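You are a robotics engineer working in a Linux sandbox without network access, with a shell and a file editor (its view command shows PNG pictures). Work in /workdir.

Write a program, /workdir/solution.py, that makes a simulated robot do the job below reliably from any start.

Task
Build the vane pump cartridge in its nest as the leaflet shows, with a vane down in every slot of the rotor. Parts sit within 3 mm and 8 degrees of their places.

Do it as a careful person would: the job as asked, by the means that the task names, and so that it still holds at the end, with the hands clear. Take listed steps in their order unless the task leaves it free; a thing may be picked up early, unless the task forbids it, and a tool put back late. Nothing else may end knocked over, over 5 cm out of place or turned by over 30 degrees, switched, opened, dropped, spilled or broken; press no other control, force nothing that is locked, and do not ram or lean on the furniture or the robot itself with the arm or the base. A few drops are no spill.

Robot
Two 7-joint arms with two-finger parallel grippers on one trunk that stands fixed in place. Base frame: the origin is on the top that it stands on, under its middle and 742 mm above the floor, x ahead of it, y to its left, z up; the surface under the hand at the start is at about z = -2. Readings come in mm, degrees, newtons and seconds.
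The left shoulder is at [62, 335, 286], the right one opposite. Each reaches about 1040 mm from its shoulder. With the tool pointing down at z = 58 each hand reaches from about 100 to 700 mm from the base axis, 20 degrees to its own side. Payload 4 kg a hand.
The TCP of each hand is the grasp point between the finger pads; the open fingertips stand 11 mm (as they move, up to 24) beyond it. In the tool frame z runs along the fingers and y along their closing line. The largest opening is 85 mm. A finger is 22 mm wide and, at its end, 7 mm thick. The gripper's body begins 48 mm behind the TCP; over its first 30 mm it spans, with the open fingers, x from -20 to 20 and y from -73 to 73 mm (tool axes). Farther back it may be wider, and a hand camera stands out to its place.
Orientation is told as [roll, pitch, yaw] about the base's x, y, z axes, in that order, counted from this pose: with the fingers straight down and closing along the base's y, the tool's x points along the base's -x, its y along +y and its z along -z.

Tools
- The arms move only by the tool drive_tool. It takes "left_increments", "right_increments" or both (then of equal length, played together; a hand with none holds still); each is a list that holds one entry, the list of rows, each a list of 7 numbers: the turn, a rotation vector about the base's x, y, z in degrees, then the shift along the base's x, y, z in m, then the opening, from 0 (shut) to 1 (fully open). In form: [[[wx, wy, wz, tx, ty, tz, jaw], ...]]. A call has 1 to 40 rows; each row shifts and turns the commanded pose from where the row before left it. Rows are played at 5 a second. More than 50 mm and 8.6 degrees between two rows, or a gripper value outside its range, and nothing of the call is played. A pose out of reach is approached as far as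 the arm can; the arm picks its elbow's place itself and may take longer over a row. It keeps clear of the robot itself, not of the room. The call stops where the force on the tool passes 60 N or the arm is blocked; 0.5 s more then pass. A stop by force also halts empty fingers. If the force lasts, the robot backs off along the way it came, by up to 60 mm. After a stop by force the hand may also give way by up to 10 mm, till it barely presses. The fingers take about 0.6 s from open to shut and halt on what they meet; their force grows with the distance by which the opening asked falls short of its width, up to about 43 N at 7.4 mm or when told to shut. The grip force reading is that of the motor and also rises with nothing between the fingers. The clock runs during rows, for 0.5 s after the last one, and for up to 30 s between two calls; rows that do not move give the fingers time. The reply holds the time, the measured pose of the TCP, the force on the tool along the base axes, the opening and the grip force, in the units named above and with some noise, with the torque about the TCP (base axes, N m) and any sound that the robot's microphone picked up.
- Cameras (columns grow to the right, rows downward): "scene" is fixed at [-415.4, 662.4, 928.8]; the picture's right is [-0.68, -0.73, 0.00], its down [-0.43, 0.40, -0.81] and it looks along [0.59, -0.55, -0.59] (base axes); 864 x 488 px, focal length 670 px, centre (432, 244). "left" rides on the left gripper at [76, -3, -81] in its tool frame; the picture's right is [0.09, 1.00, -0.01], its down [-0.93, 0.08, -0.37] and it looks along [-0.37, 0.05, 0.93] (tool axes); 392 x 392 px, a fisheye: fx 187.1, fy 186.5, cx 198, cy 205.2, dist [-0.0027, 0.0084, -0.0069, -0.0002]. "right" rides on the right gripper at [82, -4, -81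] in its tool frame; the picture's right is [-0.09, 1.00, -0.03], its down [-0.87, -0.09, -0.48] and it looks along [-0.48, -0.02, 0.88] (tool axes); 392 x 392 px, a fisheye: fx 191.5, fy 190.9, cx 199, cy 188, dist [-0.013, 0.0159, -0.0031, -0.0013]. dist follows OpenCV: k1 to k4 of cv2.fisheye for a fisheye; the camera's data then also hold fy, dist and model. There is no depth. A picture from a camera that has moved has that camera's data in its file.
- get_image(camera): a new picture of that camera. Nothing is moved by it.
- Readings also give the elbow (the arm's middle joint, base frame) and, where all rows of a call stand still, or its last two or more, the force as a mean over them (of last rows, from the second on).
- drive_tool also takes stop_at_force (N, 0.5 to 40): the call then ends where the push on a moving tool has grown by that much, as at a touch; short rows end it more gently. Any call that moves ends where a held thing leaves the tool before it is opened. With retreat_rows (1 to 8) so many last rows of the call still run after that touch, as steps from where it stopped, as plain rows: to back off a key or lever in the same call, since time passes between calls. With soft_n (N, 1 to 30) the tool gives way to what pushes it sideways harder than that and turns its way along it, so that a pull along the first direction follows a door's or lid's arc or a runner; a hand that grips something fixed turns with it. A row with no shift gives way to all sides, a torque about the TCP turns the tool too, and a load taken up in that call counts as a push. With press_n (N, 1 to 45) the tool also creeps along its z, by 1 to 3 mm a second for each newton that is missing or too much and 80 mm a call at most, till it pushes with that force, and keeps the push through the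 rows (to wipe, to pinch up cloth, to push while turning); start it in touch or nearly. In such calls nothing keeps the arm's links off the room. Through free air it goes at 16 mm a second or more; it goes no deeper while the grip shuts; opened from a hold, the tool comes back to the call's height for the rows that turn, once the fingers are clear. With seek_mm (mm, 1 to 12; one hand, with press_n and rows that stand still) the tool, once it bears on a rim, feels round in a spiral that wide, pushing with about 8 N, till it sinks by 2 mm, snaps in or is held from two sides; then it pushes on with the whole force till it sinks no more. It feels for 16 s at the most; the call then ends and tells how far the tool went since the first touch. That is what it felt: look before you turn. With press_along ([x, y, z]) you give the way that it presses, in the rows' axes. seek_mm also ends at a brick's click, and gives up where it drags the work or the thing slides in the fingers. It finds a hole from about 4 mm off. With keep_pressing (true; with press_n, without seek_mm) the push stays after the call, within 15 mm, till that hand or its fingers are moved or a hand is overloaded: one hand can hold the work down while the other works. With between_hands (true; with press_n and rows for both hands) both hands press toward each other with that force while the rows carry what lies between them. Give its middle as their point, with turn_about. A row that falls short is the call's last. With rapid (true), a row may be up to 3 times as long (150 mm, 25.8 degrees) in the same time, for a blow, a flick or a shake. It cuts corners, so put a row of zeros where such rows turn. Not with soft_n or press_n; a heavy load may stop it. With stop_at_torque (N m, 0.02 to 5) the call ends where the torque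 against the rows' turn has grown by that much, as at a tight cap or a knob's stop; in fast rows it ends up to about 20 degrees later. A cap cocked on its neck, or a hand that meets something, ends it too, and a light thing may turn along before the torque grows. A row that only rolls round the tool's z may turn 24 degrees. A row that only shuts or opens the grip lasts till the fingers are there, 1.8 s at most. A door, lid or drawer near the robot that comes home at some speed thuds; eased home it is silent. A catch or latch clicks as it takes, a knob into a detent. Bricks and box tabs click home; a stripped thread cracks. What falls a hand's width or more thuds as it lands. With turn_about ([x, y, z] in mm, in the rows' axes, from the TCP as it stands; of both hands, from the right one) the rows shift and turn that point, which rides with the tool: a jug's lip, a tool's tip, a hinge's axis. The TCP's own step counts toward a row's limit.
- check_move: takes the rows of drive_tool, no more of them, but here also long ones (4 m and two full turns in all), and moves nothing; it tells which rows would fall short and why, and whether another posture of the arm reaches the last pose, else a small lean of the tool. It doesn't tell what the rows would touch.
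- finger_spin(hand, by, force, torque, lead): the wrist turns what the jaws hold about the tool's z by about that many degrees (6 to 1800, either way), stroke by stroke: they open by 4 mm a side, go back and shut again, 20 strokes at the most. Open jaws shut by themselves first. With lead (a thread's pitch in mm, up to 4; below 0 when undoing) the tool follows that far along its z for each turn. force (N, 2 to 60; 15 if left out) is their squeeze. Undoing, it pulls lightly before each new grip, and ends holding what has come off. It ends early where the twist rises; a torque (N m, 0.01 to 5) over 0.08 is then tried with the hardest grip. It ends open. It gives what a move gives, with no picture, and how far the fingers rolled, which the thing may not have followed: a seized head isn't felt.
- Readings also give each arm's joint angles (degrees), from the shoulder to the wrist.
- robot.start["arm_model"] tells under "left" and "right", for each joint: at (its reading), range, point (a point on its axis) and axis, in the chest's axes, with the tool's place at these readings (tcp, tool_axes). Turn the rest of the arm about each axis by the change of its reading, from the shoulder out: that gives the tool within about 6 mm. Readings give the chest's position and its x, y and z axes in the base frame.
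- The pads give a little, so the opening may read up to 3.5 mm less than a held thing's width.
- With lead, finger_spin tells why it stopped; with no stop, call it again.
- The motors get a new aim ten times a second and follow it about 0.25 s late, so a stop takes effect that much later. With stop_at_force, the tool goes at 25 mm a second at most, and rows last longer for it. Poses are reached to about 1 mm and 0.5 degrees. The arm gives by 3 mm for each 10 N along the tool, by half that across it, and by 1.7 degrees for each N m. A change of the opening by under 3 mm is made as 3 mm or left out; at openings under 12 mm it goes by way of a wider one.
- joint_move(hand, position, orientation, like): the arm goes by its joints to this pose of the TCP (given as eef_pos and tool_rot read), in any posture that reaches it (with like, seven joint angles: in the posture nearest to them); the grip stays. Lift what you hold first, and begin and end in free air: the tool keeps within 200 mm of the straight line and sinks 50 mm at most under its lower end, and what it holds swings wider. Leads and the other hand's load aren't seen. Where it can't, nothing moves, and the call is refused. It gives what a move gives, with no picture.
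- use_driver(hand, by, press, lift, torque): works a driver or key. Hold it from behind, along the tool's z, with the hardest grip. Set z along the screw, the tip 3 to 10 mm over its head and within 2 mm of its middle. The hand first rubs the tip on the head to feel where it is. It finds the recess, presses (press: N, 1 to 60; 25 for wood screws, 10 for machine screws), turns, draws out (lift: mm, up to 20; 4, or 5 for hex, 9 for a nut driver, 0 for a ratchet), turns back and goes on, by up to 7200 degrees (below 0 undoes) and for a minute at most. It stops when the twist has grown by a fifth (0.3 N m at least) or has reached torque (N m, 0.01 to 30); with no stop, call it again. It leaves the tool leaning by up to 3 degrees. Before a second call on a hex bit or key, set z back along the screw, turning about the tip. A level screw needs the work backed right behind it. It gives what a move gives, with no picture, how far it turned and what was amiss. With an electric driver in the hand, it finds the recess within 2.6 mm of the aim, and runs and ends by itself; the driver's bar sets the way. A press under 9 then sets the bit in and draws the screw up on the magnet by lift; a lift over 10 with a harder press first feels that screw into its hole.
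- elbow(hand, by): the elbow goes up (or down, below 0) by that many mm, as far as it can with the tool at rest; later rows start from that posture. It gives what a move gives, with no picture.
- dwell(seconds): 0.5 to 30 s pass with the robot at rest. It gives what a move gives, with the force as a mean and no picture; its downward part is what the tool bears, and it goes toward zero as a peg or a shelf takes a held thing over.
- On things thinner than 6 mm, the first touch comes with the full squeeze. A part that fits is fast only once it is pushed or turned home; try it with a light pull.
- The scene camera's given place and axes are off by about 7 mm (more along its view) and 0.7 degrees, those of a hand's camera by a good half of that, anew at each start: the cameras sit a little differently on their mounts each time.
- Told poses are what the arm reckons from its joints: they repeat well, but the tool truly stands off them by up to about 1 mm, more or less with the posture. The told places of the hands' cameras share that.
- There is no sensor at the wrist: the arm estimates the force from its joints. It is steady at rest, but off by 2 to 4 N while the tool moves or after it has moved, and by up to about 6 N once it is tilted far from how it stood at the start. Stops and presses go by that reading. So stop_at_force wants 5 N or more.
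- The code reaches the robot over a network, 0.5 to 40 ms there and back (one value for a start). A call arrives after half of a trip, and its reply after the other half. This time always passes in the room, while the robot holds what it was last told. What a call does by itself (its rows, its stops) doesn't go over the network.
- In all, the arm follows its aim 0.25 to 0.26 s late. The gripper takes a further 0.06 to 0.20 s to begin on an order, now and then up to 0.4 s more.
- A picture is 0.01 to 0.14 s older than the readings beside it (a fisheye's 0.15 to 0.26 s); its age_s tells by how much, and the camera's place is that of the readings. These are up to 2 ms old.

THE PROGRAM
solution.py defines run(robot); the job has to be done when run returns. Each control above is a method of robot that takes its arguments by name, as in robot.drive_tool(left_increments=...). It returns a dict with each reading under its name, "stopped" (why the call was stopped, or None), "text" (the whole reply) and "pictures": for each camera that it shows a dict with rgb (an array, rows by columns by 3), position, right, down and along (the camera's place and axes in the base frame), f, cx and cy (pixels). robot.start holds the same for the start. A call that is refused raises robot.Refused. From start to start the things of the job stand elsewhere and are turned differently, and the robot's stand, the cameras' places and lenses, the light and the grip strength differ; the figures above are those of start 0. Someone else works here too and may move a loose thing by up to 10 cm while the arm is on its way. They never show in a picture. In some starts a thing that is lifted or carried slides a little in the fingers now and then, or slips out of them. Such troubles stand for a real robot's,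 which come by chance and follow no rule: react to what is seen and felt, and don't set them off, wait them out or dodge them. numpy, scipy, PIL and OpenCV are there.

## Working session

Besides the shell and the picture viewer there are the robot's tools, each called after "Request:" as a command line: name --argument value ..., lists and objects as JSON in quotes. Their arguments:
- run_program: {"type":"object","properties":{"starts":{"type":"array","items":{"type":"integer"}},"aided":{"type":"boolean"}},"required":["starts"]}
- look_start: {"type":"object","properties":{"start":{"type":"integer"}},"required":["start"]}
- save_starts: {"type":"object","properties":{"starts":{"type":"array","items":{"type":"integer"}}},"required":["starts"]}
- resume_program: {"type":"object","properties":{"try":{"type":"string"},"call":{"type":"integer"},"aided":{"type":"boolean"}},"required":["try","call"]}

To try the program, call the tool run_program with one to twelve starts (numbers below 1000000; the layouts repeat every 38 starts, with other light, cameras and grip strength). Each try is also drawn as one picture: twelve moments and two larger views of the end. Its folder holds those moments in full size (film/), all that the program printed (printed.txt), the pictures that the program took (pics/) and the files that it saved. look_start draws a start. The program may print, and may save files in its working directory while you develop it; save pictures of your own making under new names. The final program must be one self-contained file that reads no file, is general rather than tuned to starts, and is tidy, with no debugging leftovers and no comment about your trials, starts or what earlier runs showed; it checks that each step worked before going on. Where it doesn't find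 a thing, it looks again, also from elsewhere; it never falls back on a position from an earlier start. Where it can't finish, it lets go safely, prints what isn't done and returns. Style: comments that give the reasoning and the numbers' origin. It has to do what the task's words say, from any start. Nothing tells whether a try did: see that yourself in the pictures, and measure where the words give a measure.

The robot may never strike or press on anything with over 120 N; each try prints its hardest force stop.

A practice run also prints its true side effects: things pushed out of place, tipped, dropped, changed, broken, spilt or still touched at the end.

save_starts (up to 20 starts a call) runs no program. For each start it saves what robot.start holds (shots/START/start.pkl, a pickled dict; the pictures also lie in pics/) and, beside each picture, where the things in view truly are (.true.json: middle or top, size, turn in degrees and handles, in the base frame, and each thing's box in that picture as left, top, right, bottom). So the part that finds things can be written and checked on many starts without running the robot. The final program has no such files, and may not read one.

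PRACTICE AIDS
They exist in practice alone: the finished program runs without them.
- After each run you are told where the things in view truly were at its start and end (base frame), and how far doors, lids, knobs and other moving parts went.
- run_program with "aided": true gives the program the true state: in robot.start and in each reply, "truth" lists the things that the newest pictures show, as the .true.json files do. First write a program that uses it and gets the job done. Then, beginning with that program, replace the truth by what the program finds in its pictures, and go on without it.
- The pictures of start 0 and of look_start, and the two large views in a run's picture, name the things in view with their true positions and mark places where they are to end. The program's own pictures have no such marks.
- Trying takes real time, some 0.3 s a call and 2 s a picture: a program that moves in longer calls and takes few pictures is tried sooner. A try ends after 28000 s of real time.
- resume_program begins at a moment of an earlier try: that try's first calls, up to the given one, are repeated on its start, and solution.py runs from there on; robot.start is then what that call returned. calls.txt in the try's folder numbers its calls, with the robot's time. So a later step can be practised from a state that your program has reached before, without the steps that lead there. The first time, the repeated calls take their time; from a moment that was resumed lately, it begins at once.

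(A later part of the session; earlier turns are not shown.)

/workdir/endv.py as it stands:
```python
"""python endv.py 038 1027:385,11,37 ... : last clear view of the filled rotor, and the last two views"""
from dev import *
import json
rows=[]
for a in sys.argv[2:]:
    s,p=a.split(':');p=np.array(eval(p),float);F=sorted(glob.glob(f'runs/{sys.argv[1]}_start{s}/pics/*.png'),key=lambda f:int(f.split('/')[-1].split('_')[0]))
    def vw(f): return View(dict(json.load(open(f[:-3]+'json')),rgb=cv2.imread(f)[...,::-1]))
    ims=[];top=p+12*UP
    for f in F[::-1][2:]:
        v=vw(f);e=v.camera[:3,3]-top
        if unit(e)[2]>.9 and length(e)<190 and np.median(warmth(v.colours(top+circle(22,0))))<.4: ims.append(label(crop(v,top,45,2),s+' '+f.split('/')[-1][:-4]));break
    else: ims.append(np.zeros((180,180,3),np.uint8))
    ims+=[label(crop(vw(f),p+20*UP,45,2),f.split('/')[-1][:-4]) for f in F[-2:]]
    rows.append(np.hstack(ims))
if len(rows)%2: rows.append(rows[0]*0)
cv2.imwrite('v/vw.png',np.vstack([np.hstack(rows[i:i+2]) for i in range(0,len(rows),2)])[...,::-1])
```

View /workdir/v/vw.png

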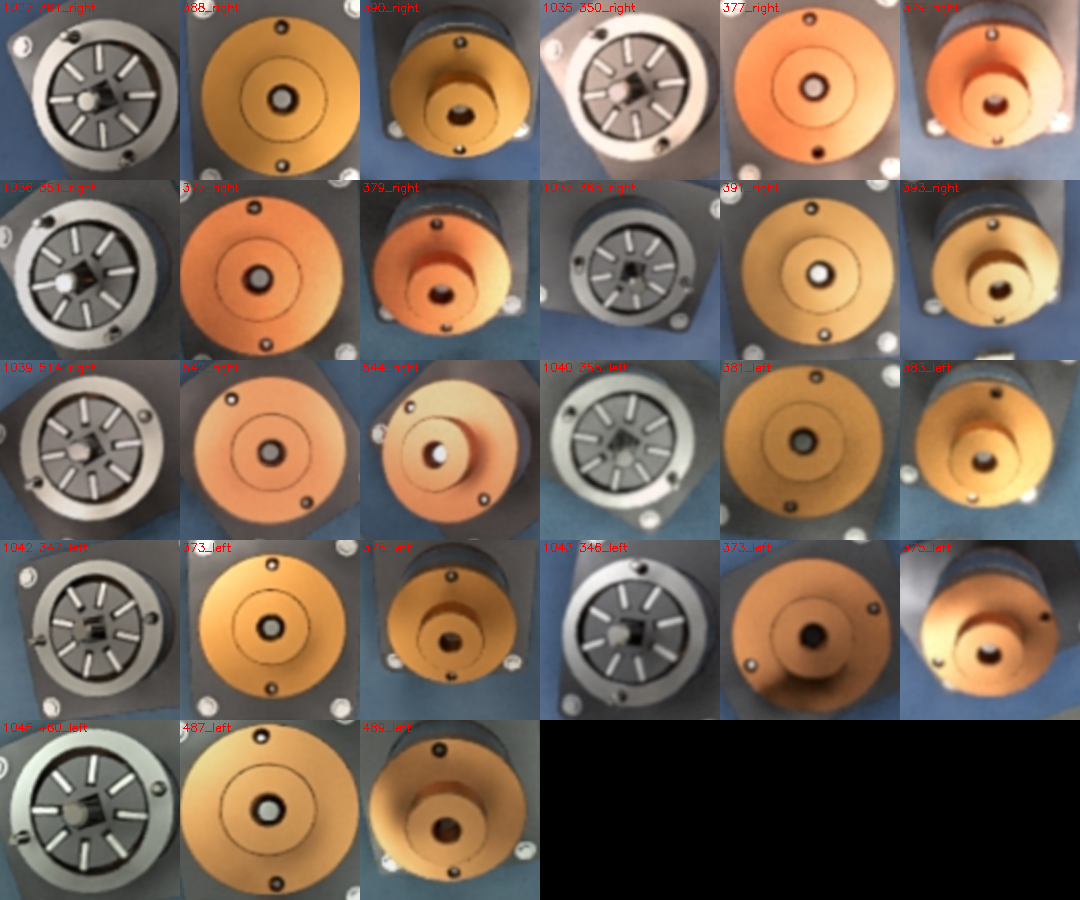

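Request:
run_program --starts '[2016,2017,2018,2019,2020,2021,2022,2026,2029,2032,2039,2044]'

```text
start 2016: the program ran to its end; ended at 461 s after 349 calls; force stops 0; side effects: none; picture: runs/039_start2016/film.png
truly, at the start (base frame, mm): slotted rotor middle [205.0, 56.0, 21.0], turned -6.0 degrees; cam ring middle [362.0, 48.0, 21.0], turned 129.0 degrees; pump vane middle [200.0, -101.0, 21.0], turned 175.0 degrees; pump vane middle [215.0, -140.0, 21.0], turned 169.0 degrees; pump vane middle [192.0, -186.0, 21.0], turned -2.0 degrees; pump vane middle [188.0, -229.0, 21.0], turned -6.0 degrees; pump vane middle [276.0, -108.0, 21.0], turned 175.0 degrees; pump vane middle [272.0, -151.0, 21.0], turned -8.0 degrees; pump vane middle [268.0, -193.0, 21.0], turned 175.0 degrees; pump vane middle [264.0, -236.0, 21.0], turned 175.0 degrees; top port plate middle [360.0, 196.0, 21.0], turned 83.0 degrees; vane cartridge leaflet middle [540.0, 78.0, 131.0], turned -96.0 degrees; blue works t-shirt middle [640.0, -262.0, 37.0], its own corners (two of the hem, then the upper outer ends) [[573.0, -376.0, 0.0], [613.0, -303.0, 0.0], [705.0, -287.0, -1.0], [506.0, -317.0, -1.0]], the middle of its top edge [673.0, -145.0, 0.0], 14% lying open; cartridge base plate middle [286.0, -4.0, 36.0], turned -95.0 degrees; vane cartridge kit board middle [243.0, 0.0, 9.0], turned -95.0 degrees
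truly, at the end (base frame, mm): cam ring middle [285.0, -4.0, 36.0], turned -96.0 degrees; top port plate middle [285.0, -4.0, 59.0], turned 84.0 degrees; grey tray middle [628.0, 567.0, 180.0], turned -95.0 degrees; blue works t-shirt middle [640.0, -262.0, 37.0], its own corners (two of the hem, then the upper outer ends) [[573.0, -376.0, 0.0], [613.0, -303.0, 0.0], [705.0, -287.0, -1.0], [506.0, -317.0, -1.0]], the middle of its top edge [673.0, -145.0, 0.0], 14% lying open
Setback: the right arm was stopped: stopped in row 4 (right hand): the held thing left the tool; the commanded pose is now the measured one.
The cartridge is built.

start 2017: the program ran to its end; ended at 462 s after 355 calls; force stops 0; side effects: none; picture: runs/039_start2017/film.png
truly, at the start (base frame, mm): slotted rotor middle [352.0, 240.0, 21.0], turned 9.0 degrees; cam ring middle [432.0, 44.0, 21.0], turned -20.0 degrees; pump vane middle [263.0, -132.0, 21.0], turned 173.0 degrees; pump vane middle [258.0, -176.0, 21.0], turned -7.0 degrees; pump vane middle [228.0, -217.0, 21.0], turned -6.0 degrees; pump vane middle [248.0, -264.0, 21.0], turned 173.0 degrees; pump vane middle [341.0, -142.0, 21.0], turned 173.0 degrees; pump vane middle [336.0, -185.0, 21.0], turned 176.0 degrees; pump vane middle [331.0, -229.0, 21.0], turned 173.0 degrees; pump vane middle [326.0, -273.0, 21.0], turned 173.0 degrees; top port plate middle [377.0, 143.0, 21.0], turned -33.0 degrees; vane cartridge leaflet middle [687.0, 83.0, 130.0], turned -88.0 degrees; cartridge base plate middle [354.0, -35.0, 37.0], turned -97.0 degrees; vane cartridge kit board middle [310.0, -30.0, 9.0], turned -97.0 degrees; blue works t-shirt middle [701.0, -300.0, 37.0], its own corners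 (two of the hem, then the upper outer ends) [[632.0, -413.0, -1.0], [673.0, -342.0, -1.0], [765.0, -328.0, -1.0], [566.0, -353.0, -1.0]], the middle of its top edge [737.0, -185.0, -1.0], 14% lying open
truly, at the end (base frame, mm): cam ring middle [354.0, -34.0, 37.0], turned 82.0 degrees; top port plate middle [354.0, -34.0, 60.0], turned -98.0 degrees; grey tray middle [708.0, 528.0, 182.0], turned -97.0 degrees; blue works t-shirt middle [701.0, -300.0, 37.0], its own corners (two of the hem, then the upper outer ends) [[632.0, -413.0, -1.0], [673.0, -342.0, -1.0], [765.0, -328.0, -1.0], [566.0, -353.0, -1.0]], the middle of its top edge [737.0, -185.0, -1.0], 14% lying open
The cartridge is built.

start 2018: the program ran to its end; ended at 459 s after 345 calls; force stops 0; side effects: none; picture: runs/039_start2018/film.png
truly, at the start (base frame, mm): slotted rotor middle [363.0, 224.0, 21.0], turned -75.0 degrees; cam ring middle [407.0, 59.0, 21.0], turned -113.0 degrees; pump vane middle [236.0, -125.0, 21.0], turned 0.0 degrees; pump vane middle [237.0, -171.0, 21.0], turned -179.0 degrees; pump vane middle [237.0, -216.0, 21.0], turned -179.0 degrees; pump vane middle [214.0, -258.0, 21.0], turned 178.0 degrees; pump vane middle [317.0, -124.0, 21.0], turned -179.0 degrees; pump vane middle [318.0, -170.0, 21.0], turned 1.0 degrees; pump vane middle [318.0, -216.0, 21.0], turned 4.0 degrees; pump vane middle [319.0, -261.0, 21.0], turned -179.0 degrees; top port plate middle [411.0, 139.0, 21.0], turned -25.0 degrees; vane cartridge leaflet middle [585.0, 134.0, 130.0], turned -89.0 degrees; cartridge base plate middle [316.0, -12.0, 38.0], turned -89.0 degrees; vane cartridge kit board middle [271.0, -13.0, 8.0], turned -89.0 degrees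; blue works t-shirt middle [693.0, -232.0, 36.0], its own corners (two of the hem, then the upper outer ends) [[638.0, -352.0, -1.0], [670.0, -277.0, -1.0], [760.0, -251.0, -2.0], [565.0, -301.0, -2.0]], the middle of its top edge [714.0, -113.0, -1.0], 14% lying open
truly, at the end (base frame, mm): cam ring middle [316.0, -12.0, 38.0], turned -90.0 degrees; top port plate middle [317.0, -13.0, 62.0], turned -89.0 degrees; grey tray middle [595.0, 590.0, 178.0], turned -89.0 degrees; vane cartridge leaflet middle [585.0, 134.0, 130.0], turned -89.0 degrees; blue works t-shirt middle [693.0, -232.0, 36.0], its own corners (two of the hem, then the upper outer ends) [[638.0, -352.0, -1.0], [670.0, -277.0, -1.0], [760.0, -251.0, -2.0], [565.0, -301.0, -2.0]], the middle of its top edge [714.0, -113.0, -1.0], 14% lying open
The cartridge is built.

start 2019: the program ran to its end; ended at 450 s after 341 calls; force stops 0; side effects: none; picture: runs/039_start2019/film.png
truly, at the start (base frame, mm): slotted rotor middle [361.0, 233.0, 23.0], turned -13.0 degrees; cam ring middle [265.0, 76.0, 23.0], turned -119.0 degrees; pump vane middle [229.0, -114.0, 23.0], turned -7.0 degrees; pump vane middle [244.0, -149.0, 23.0], turned 170.0 degrees; pump vane middle [220.0, -204.0, 23.0], turned 174.0 degrees; pump vane middle [235.0, -250.0, 23.0], turned 165.0 degrees; pump vane middle [309.0, -122.0, 23.0], turned 174.0 degrees; pump vane middle [304.0, -167.0, 23.0], turned 175.0 degrees; pump vane middle [300.0, -212.0, 23.0], turned 174.0 degrees; pump vane middle [295.0, -257.0, 23.0], turned 174.0 degrees; top port plate middle [303.0, 186.0, 23.0], turned -8.0 degrees; vane cartridge leaflet middle [643.0, 105.0, 131.0], turned -91.0 degrees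; blue works t-shirt middle [671.0, -274.0, 38.0], its own corners (two of the hem, then the upper outer ends) [[602.0, -387.0, 0.0], [643.0, -315.0, 0.0], [735.0, -300.0, 0.0], [536.0, -328.0, 0.0]], the middle of its top edge [705.0, -157.0, 0.0], 14% lying open; cartridge base plate middle [321.0, -13.0, 39.0], turned -96.0 degrees; vane cartridge kit board middle [276.0, -8.0, 10.0], turned -96.0 degrees
truly, at the end (base frame, mm): cam ring middle [320.0, -13.0, 39.0], turned -96.0 degrees; top port plate middle [320.0, -13.0, 63.0], turned -95.0 degrees; grey tray middle [666.0, 554.0, 183.0], turned -96.0 degrees; blue works t-shirt middle [671.0, -274.0, 38.0], its own corners (two of the hem, then the upper outer ends) [[602.0, -387.0, 0.0], [643.0, -315.0, 0.0], [735.0, -300.0, 0.0], [536.0, -328.0, 0.0]], the middle of its top edge [705.0, -157.0, 0.0], 14% lying open; 46 mm guide ring middle [857.0, 454.0, 167.0], turned -96.0 degrees; 42 mm wiper ring middle [865.0, 534.0, 163.0], turned -96.0 degrees
The cartridge is built.

start 2020: the program ran to its end; ended at 429 s after 353 calls; force stops 0; side effects: none; picture: runs/039_start2020/film.png
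truly, at the start (base frame, mm): slotted rotor middle [361.0, -708.0, 20.0], turned -18.0 degrees; cam ring middle [377.0, -556.0, 20.0], turned 36.0 degrees; top port plate middle [436.0, -456.0, 20.0], turned -58.0 degrees; blue works t-shirt middle [378.0, -74.0, 33.0], its own corners (two of the hem, then the upper outer ends) [[498.0, -19.0, -4.0], [425.0, -55.0, -4.0], [340.0, -17.0, -5.0], [520.0, -105.0, -5.0]], the middle of its top edge [285.0, -152.0, -4.0], 14% lying open; cartridge base plate middle [520.0, -484.0, 37.0], turned 50.0 degrees; vane cartridge kit board middle [556.0, -516.0, 6.0], turned 50.0 degrees; vane cartridge leaflet middle [212.0, -424.0, 127.0], turned 53.0 degrees
truly, at the end (base frame, mm): cam ring middle [520.0, -485.0, 37.0], turned 50.0 degrees; top port plate middle [520.0, -485.0, 63.0], turned 50.0 degrees; cartridge base plate middle [520.0, -485.0, 37.0], turned 50.0 degrees; vane cartridge kit board middle [556.0, -516.0, 6.0], turned 50.0 degrees; vane cartridge leaflet middle [212.0, -424.0, 127.0], turned 53.0 degrees
Setback: the right arm was stopped: stopped in row 18 (right hand): the held thing left the tool; the commanded pose is now the measured one.
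The cartridge is built.

start 2021: the program ran to its end; ended at 473 s after 342 calls; force stops 0; side effects: none; picture: runs/039_start2021/film.png
truly, at the start (base frame, mm): slotted rotor middle [253.0, 241.0, 21.0], turned -69.0 degrees; cam ring middle [335.0, 79.0, 21.0], turned 44.0 degrees; pump vane middle [255.0, -127.0, 21.0], turned 5.0 degrees; pump vane middle [233.0, -164.0, 21.0], turned -177.0 degrees; pump vane middle [236.0, -225.0, 21.0], turned -7.0 degrees; pump vane middle [257.0, -259.0, 21.0], turned 1.0 degrees; pump vane middle [311.0, -115.0, 21.0], turned 164.0 degrees; pump vane middle [334.0, -170.0, 21.0], turned -179.0 degrees; pump vane middle [316.0, -205.0, 21.0], turned 175.0 degrees; pump vane middle [313.0, -269.0, 21.0], turned -173.0 degrees; top port plate middle [411.0, -72.0, 21.0], turned 13.0 degrees; vane cartridge leaflet middle [602.0, 117.0, 130.0], turned -90.0 degrees; cartridge base plate middle [332.0, -20.0, 36.0], turned -89.0 degrees; vane cartridge kit board middle [288.0, -20.0, 8.0], turned -89.0 degrees; blue works t-shirt middle [711.0, -238.0, 36.0], its own corners (two of the hem, then the upper outer ends) [[657.0, -359.0, -1.0], [688.0, -283.0, -1.0], [778.0, -257.0, -2.0], [584.0, -307.0, -2.0]], the middle of its top edge [732.0, -119.0, -1.0], 14% lying open
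truly, at the end (base frame, mm): cam ring middle [332.0, -20.0, 36.0], turned 94.0 degrees; top port plate middle [332.0, -20.0, 60.0], turned -87.0 degrees; grey tray middle [611.0, 584.0, 181.0], turned -89.0 degrees; vane cartridge leaflet middle [602.0, 117.0, 130.0], turned -90.0 degrees
The cartridge is built.

start 2022: the program ran to its end; ended at 457 s after 341 calls; force stops 0; side effects: none; picture: runs/039_start2022/film.png
truly, at the start (base frame, mm): slotted rotor middle [274.0, 187.0, 21.0], turned -152.0 degrees; cam ring middle [428.0, 70.0, 21.0], turned -17.0 degrees; pump vane middle [250.0, -124.0, 21.0], turned 173.0 degrees; pump vane middle [244.0, -171.0, 21.0], turned 170.0 degrees; pump vane middle [263.0, -212.0, 21.0], turned -171.0 degrees; pump vane middle [233.0, -264.0, 21.0], turned 176.0 degrees; pump vane middle [355.0, -127.0, 21.0], turned 161.0 degrees; pump vane middle [305.0, -173.0, 21.0], turned 176.0 degrees; pump vane middle [322.0, -227.0, 21.0], turned 173.0 degrees; pump vane middle [316.0, -274.0, 21.0], turned 173.0 degrees; top port plate middle [400.0, 182.0, 21.0], turned 71.0 degrees; vane cartridge leaflet middle [630.0, 94.0, 129.0], turned -95.0 degrees; cartridge base plate middle [347.0, -19.0, 38.0], turned -97.0 degrees; vane cartridge kit board middle [300.0, -14.0, 8.0], turned -97.0 degrees; blue works t-shirt middle [691.0, -286.0, 35.0], its own corners (two of the hem, then the upper outer ends) [[621.0, -398.0, -2.0], [662.0, -327.0, -2.0], [754.0, -313.0, -3.0], [555.0, -337.0, -3.0]], the middle of its top edge [727.0, -170.0, -2.0], 14% lying open
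truly, at the end (base frame, mm): cam ring middle [346.0, -20.0, 38.0], turned 83.0 degrees; top port plate middle [346.0, -20.0, 63.0], turned -97.0 degrees; grey tray middle [700.0, 542.0, 179.0], turned -97.0 degrees; blue works t-shirt middle [691.0, -286.0, 35.0], its own corners (two of the hem, then the upper outer ends) [[621.0, -398.0, -2.0], [662.0, -327.0, -2.0], [754.0, -313.0, -3.0], [555.0, -337.0, -3.0]], the middle of its top edge [727.0, -170.0, -2.0], 14% lying open
The cartridge is built.

start 2026: the program ran to its end; ended at 599 s after 457 calls; force stops 0; side effects: none; picture: runs/039_start2026/film.png
truly, at the start (base frame, mm): slotted rotor middle [274.0, 60.0, 22.0], turned 170.0 degrees; cam ring middle [469.0, 70.0, 17.0], turned -115.0 degrees; pump vane middle [250.0, -118.0, 22.0], turned 174.0 degrees; pump vane middle [245.0, -164.0, 22.0], turned 174.0 degrees; pump vane middle [240.0, -209.0, 22.0], turned 174.0 degrees; pump vane middle [235.0, -254.0, 22.0], turned 174.0 degrees; pump vane middle [350.0, -119.0, 22.0], turned 169.0 degrees; pump vane middle [325.0, -172.0, 22.0], turned -8.0 degrees; pump vane middle [320.0, -218.0, 22.0], turned 170.0 degrees; pump vane middle [294.0, -265.0, 22.0], turned 162.0 degrees; top port plate middle [345.0, 207.0, 22.0], turned 148.0 degrees; vane cartridge leaflet middle [671.0, 99.0, 131.0], turned -88.0 degrees; blue works t-shirt middle [691.0, -280.0, 37.0], its own corners (two of the hem, then the upper outer ends) [[622.0, -393.0, 0.0], [663.0, -321.0, 0.0], [755.0, -306.0, -1.0], [556.0, -333.0, -1.0]], the middle of its top edge [726.0, -163.0, 0.0], 14% lying open; cartridge base plate middle [343.0, -17.0, 39.0], turned -96.0 degrees; vane cartridge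 kit board middle [297.0, -12.0, 9.0], turned -96.0 degrees
truly, at the end (base frame, mm): cam ring middle [342.0, -16.0, 39.0], turned -96.0 degrees; top port plate middle [343.0, -17.0, 63.0], turned 84.0 degrees; grey tray middle [691.0, 548.0, 181.0], turned -96.0 degrees; blue works t-shirt middle [691.0, -280.0, 37.0], its own corners (two of the hem, then the upper outer ends) [[622.0, -393.0, 0.0], [663.0, -321.0, 0.0], [755.0, -306.0, -1.0], [556.0, -333.0, -1.0]], the middle of its top edge [726.0, -163.0, 0.0], 14% lying open
Setback: the left arm was stopped: stopped in row 3 (left hand): the held thing left the tool; the commanded pose is now the measured one.
The cartridge is built.

start 2029: the program ran to its end; ended at 565 s after 424 calls; force stops 0; side effects: none; picture: runs/039_start2029/film.png
truly, at the start (base frame, mm): slotted rotor middle [305.0, 90.0, 19.0], turned 41.0 degrees; cam ring middle [442.0, 196.0, 19.0], turned -17.0 degrees; pump vane middle [285.0, -112.0, 19.0], turned 166.0 degrees; pump vane middle [283.0, -162.0, 19.0], turned 155.0 degrees; pump vane middle [277.0, -188.0, 19.0], turned 178.0 degrees; pump vane middle [287.0, -257.0, 19.0], turned 167.0 degrees; pump vane middle [356.0, -128.0, 19.0], turned 167.0 degrees; pump vane middle [351.0, -143.0, 19.0], turned 165.0 degrees; pump vane middle [356.0, -182.0, 19.0], turned -28.0 degrees; pump vane middle [372.0, -235.0, 19.0], turned 178.0 degrees; top port plate middle [453.0, 115.0, 19.0], turned 93.0 degrees; cartridge base plate middle [380.0, -7.0, 34.0], turned -92.0 degrees; vane cartridge leaflet middle [682.0, 138.0, 130.0], turned -101.0 degrees; vane cartridge kit board middle [338.0, -6.0, 7.0], turned -92.0 degrees
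truly, at the end (base frame, mm): cam ring middle [380.0, -7.0, 34.0], turned 88.0 degrees; top port plate middle [380.0, -7.0, 56.0], turned 88.0 degrees; grey tray middle [665.0, 588.0, 180.0], turned -80.0 degrees
Setback: the left arm was stopped: stopped in row 7 (left hand): the held thing left the tool; the commanded pose is now the measured one.
Setback: the left arm was stopped: stopped in row 2 (left hand): the held thing left the tool; the commanded pose is now the measured one.
The cartridge is built.

start 2032: the program ran to its end; ended at 453 s after 345 calls; force stops 0; side effects: none; picture: runs/039_start2032/film.png
truly, at the start (base frame, mm): slotted rotor middle [250.0, 105.0, 25.0], turned 50.0 degrees; cam ring middle [292.0, 185.0, 25.0], turned 134.0 degrees; pump vane middle [239.0, -126.0, 24.0], turned 180.0 degrees; pump vane middle [239.0, -172.0, 24.0], turned -177.0 degrees; pump vane middle [239.0, -218.0, 24.0], turned -4.0 degrees; pump vane middle [224.0, -285.0, 24.0], turned 178.0 degrees; pump vane middle [321.0, -126.0, 24.0], turned -179.0 degrees; pump vane middle [300.0, -184.0, 24.0], turned -165.0 degrees; pump vane middle [321.0, -218.0, 24.0], turned 180.0 degrees; pump vane middle [320.0, -264.0, 24.0], turned 0.0 degrees; top port plate middle [367.0, 172.0, 25.0], turned 96.0 degrees; vane cartridge leaflet middle [558.0, 84.0, 133.0], turned -92.0 degrees; cartridge base plate middle [322.0, -13.0, 41.0], turned -90.0 degrees; vane cartridge kit board middle [276.0, -13.0, 11.0], turned -90.0 degrees; blue works t-shirt middle [695.0, -239.0, 39.0], its own corners (two of the hem, then the upper outer ends) [[638.0, -358.0, 2.0], [671.0, -283.0, 2.0], [761.0, -259.0, 1.0], [566.0, -306.0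, 1.0]], the middle of its top edge [717.0, -120.0, 2.0], 14% lying open
truly, at the end (base frame, mm): cam ring middle [323.0, -14.0, 41.0], turned 90.0 degrees; top port plate middle [322.0, -13.0, 66.0], turned 90.0 degrees; grey tray middle [609.0, 585.0, 184.0], turned -90.0 degrees; blue works t-shirt middle [695.0, -239.0, 39.0], its own corners (two of the hem, then the upper outer ends) [[638.0, -358.0, 2.0], [671.0, -283.0, 2.0], [761.0, -259.0, 1.0], [566.0, -306.0, 1.0]], the middle of its top edge [717.0, -120.0, 2.0], 14% lying open
The cartridge is built.

start 2039: the program ran to its end; ended at 463 s after 361 calls; force stops 0; side effects: none; picture: runs/039_start2039/film.png
truly, at the start (base frame, mm): slotted rotor middle [322.0, 278.0, 15.0], turned -154.0 degrees; cam ring middle [439.0, 166.0, 15.0], turned -127.0 degrees; pump vane middle [285.0, -105.0, 14.0], turned 178.0 degrees; pump vane middle [244.0, -156.0, 14.0], turned -176.0 degrees; pump vane middle [261.0, -196.0, 14.0], turned 178.0 degrees; pump vane middle [282.0, -228.0, 14.0], turned 174.0 degrees; pump vane middle [343.0, -112.0, 14.0], turned -2.0 degrees; pump vane middle [359.0, -154.0, 14.0], turned 167.0 degrees; pump vane middle [317.0, -219.0, 14.0], turned -172.0 degrees; pump vane middle [316.0, -237.0, 14.0], turned 180.0 degrees; top port plate middle [439.0, 52.0, 15.0], turned 119.0 degrees; vane cartridge leaflet middle [639.0, 144.0, 124.0], turned -87.0 degrees; cartridge base plate middle [347.0, -6.0, 30.0], turned -92.0 degrees; blue works t-shirt middle [714.0, -245.0, 30.0], its own corners (two of the hem, then the upper outer ends) [[653.0, -362.0, -7.0], [689.0, -288.0, -7.0], [780.0, -267.0, -8.0], [583.0, -307.0, -8.0]],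 the middle of its top edge [741.0, -126.0, -7.0], 14% lying open; vane cartridge kit board middle [304.0, -4.0, 2.0], turned -92.0 degrees
truly, at the end (base frame, mm): cam ring middle [348.0, -6.0, 30.0], turned -92.0 degrees; top port plate middle [348.0, -6.0, 53.0], turned 88.0 degrees; grey tray middle [659.0, 582.0, 175.0], turned -92.0 degrees; vane cartridge leaflet middle [639.0, 144.0, 124.0], turned -87.0 degrees
The cartridge is built.

start 2044: the program ran to its end; ended at 452 s after 337 calls; force stops 0; side effects: none; picture: runs/039_start2044/film.png
truly, at the start (base frame, mm): slotted rotor middle [246.0, -11.0, 14.0], turned 39.0 degrees; cam ring middle [400.0, -3.0, 14.0], turned -179.0 degrees; pump vane middle [233.0, -143.0, 14.0], turned 174.0 degrees; pump vane middle [229.0, -184.0, 14.0], turned 170.0 degrees; pump vane middle [224.0, -225.0, 14.0], turned 174.0 degrees; pump vane middle [220.0, -267.0, 14.0], turned 170.0 degrees; pump vane middle [325.0, -142.0, 14.0], turned 174.0 degrees; pump vane middle [302.0, -192.0, 14.0], turned 174.0 degrees; pump vane middle [298.0, -233.0, 14.0], turned -6.0 degrees; pump vane middle [293.0, -275.0, 14.0], turned 174.0 degrees; top port plate middle [436.0, 142.0, 12.0], turned -37.0 degrees; cartridge base plate middle [317.0, -49.0, 29.0], turned -96.0 degrees; vane cartridge kit board middle [276.0, -45.0, 2.0], turned -96.0 degrees; vane cartridge leaflet middle [593.0, 87.0, 125.0], turned -101.0 degrees; blue works t-shirt middle [670.0, -311.0, 31.0], its own corners (two of the hem, then the upper outer ends) [[602.0, -425.0, -6.0], [642.0, -353.0, -6.0], [734.0, -338.0, -7.0], [536.0, -365.0, -7.0]], the middle of its top edge [705.0, -195.0, -6.0],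 14% lying open
truly, at the end (base frame, mm): cam ring middle [317.0, -49.0, 29.0], turned -96.0 degrees; top port plate middle [317.0, -50.0, 51.0], turned 84.0 degrees; grey tray middle [724.0, 480.0, 174.0], turned -120.0 degrees; blue works t-shirt middle [670.0, -311.0, 31.0], its own corners (two of the hem, then the upper outer ends) [[602.0, -425.0, -6.0], [642.0, -353.0, -6.0], [734.0, -338.0, -7.0], [536.0, -365.0, -7.0]], the middle of its top edge [705.0, -195.0, -6.0], 14% lying open
The cartridge is built.
```

```bash
cd /workdir && python endv.py 039 2016:286,-4,36 2017:354,-35,37 2018:316,-12,38 2019:321,-13,39 2020:520,-484,37 2021:332,-20,36 2022:347,-19,38 2026:343,-17,39 2029:380,-7,34 2032:322,-13,41 2039:347,-6,30 2044:317,-49,29; cmp solution.py runs/039_start2044/solution.py && cmp solution.py runs/038_start1027/solution.py && echo same file; grep -c "left the tool" runs/03[89]_*/printed.txt | grep -v ":0"; grep -h Setback runs/03[89]_*/printed.txt | grep -v "left the tool"; head -25 solution.py
```

```text
same file
runs/038_start1037/printed.txt:1
runs/038_start1039/printed.txt:2
runs/038_start1045/printed.txt:1
runs/039_start2016/printed.txt:1
runs/039_start2020/printed.txt:1
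runs/039_start2026/printed.txt:1
runs/039_start2029/printed.txt:2
Setback: no vane is there.
"""Builds the vane pump cartridge in its nest.

The leaflet's order is: base plate (it stands in the nest), rotor, cam ring, four
vanes on the leaflet's side, the other four, top port plate with its hub up.

The nest is first found by its colours. Each arm then measures it from several
sides, which also gives the kit's size and the true seat of the hand's camera.
Parts are found by matching models of their edges to the hand camera's pictures,
are looked at again just before they are gripped, and are lowered by feel. Each
step is checked in a picture; one that has failed is begun again with a fresh look.
"""

import contextlib
import itertools
from collections import namedtuple
from operator import itemgetter

import cv2
import numpy as np
from scipy import ndimage
from scipy.spatial.transform import Rotation

UP = np.array([0.0, 0.0, 1.0])
first_of, last_of = itemgetter(0), itemgetter(-1)
```

View /workdir/v/vw.png

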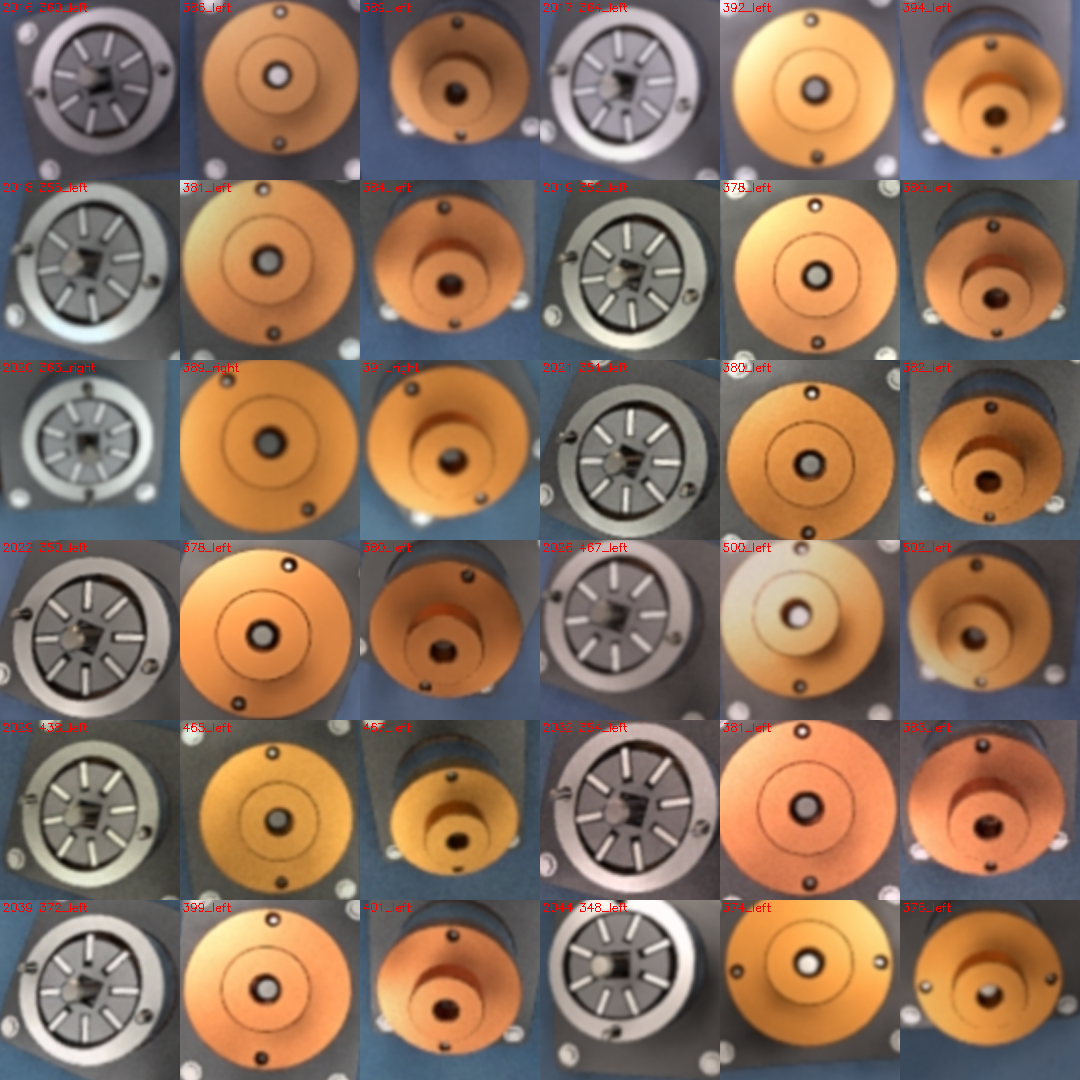

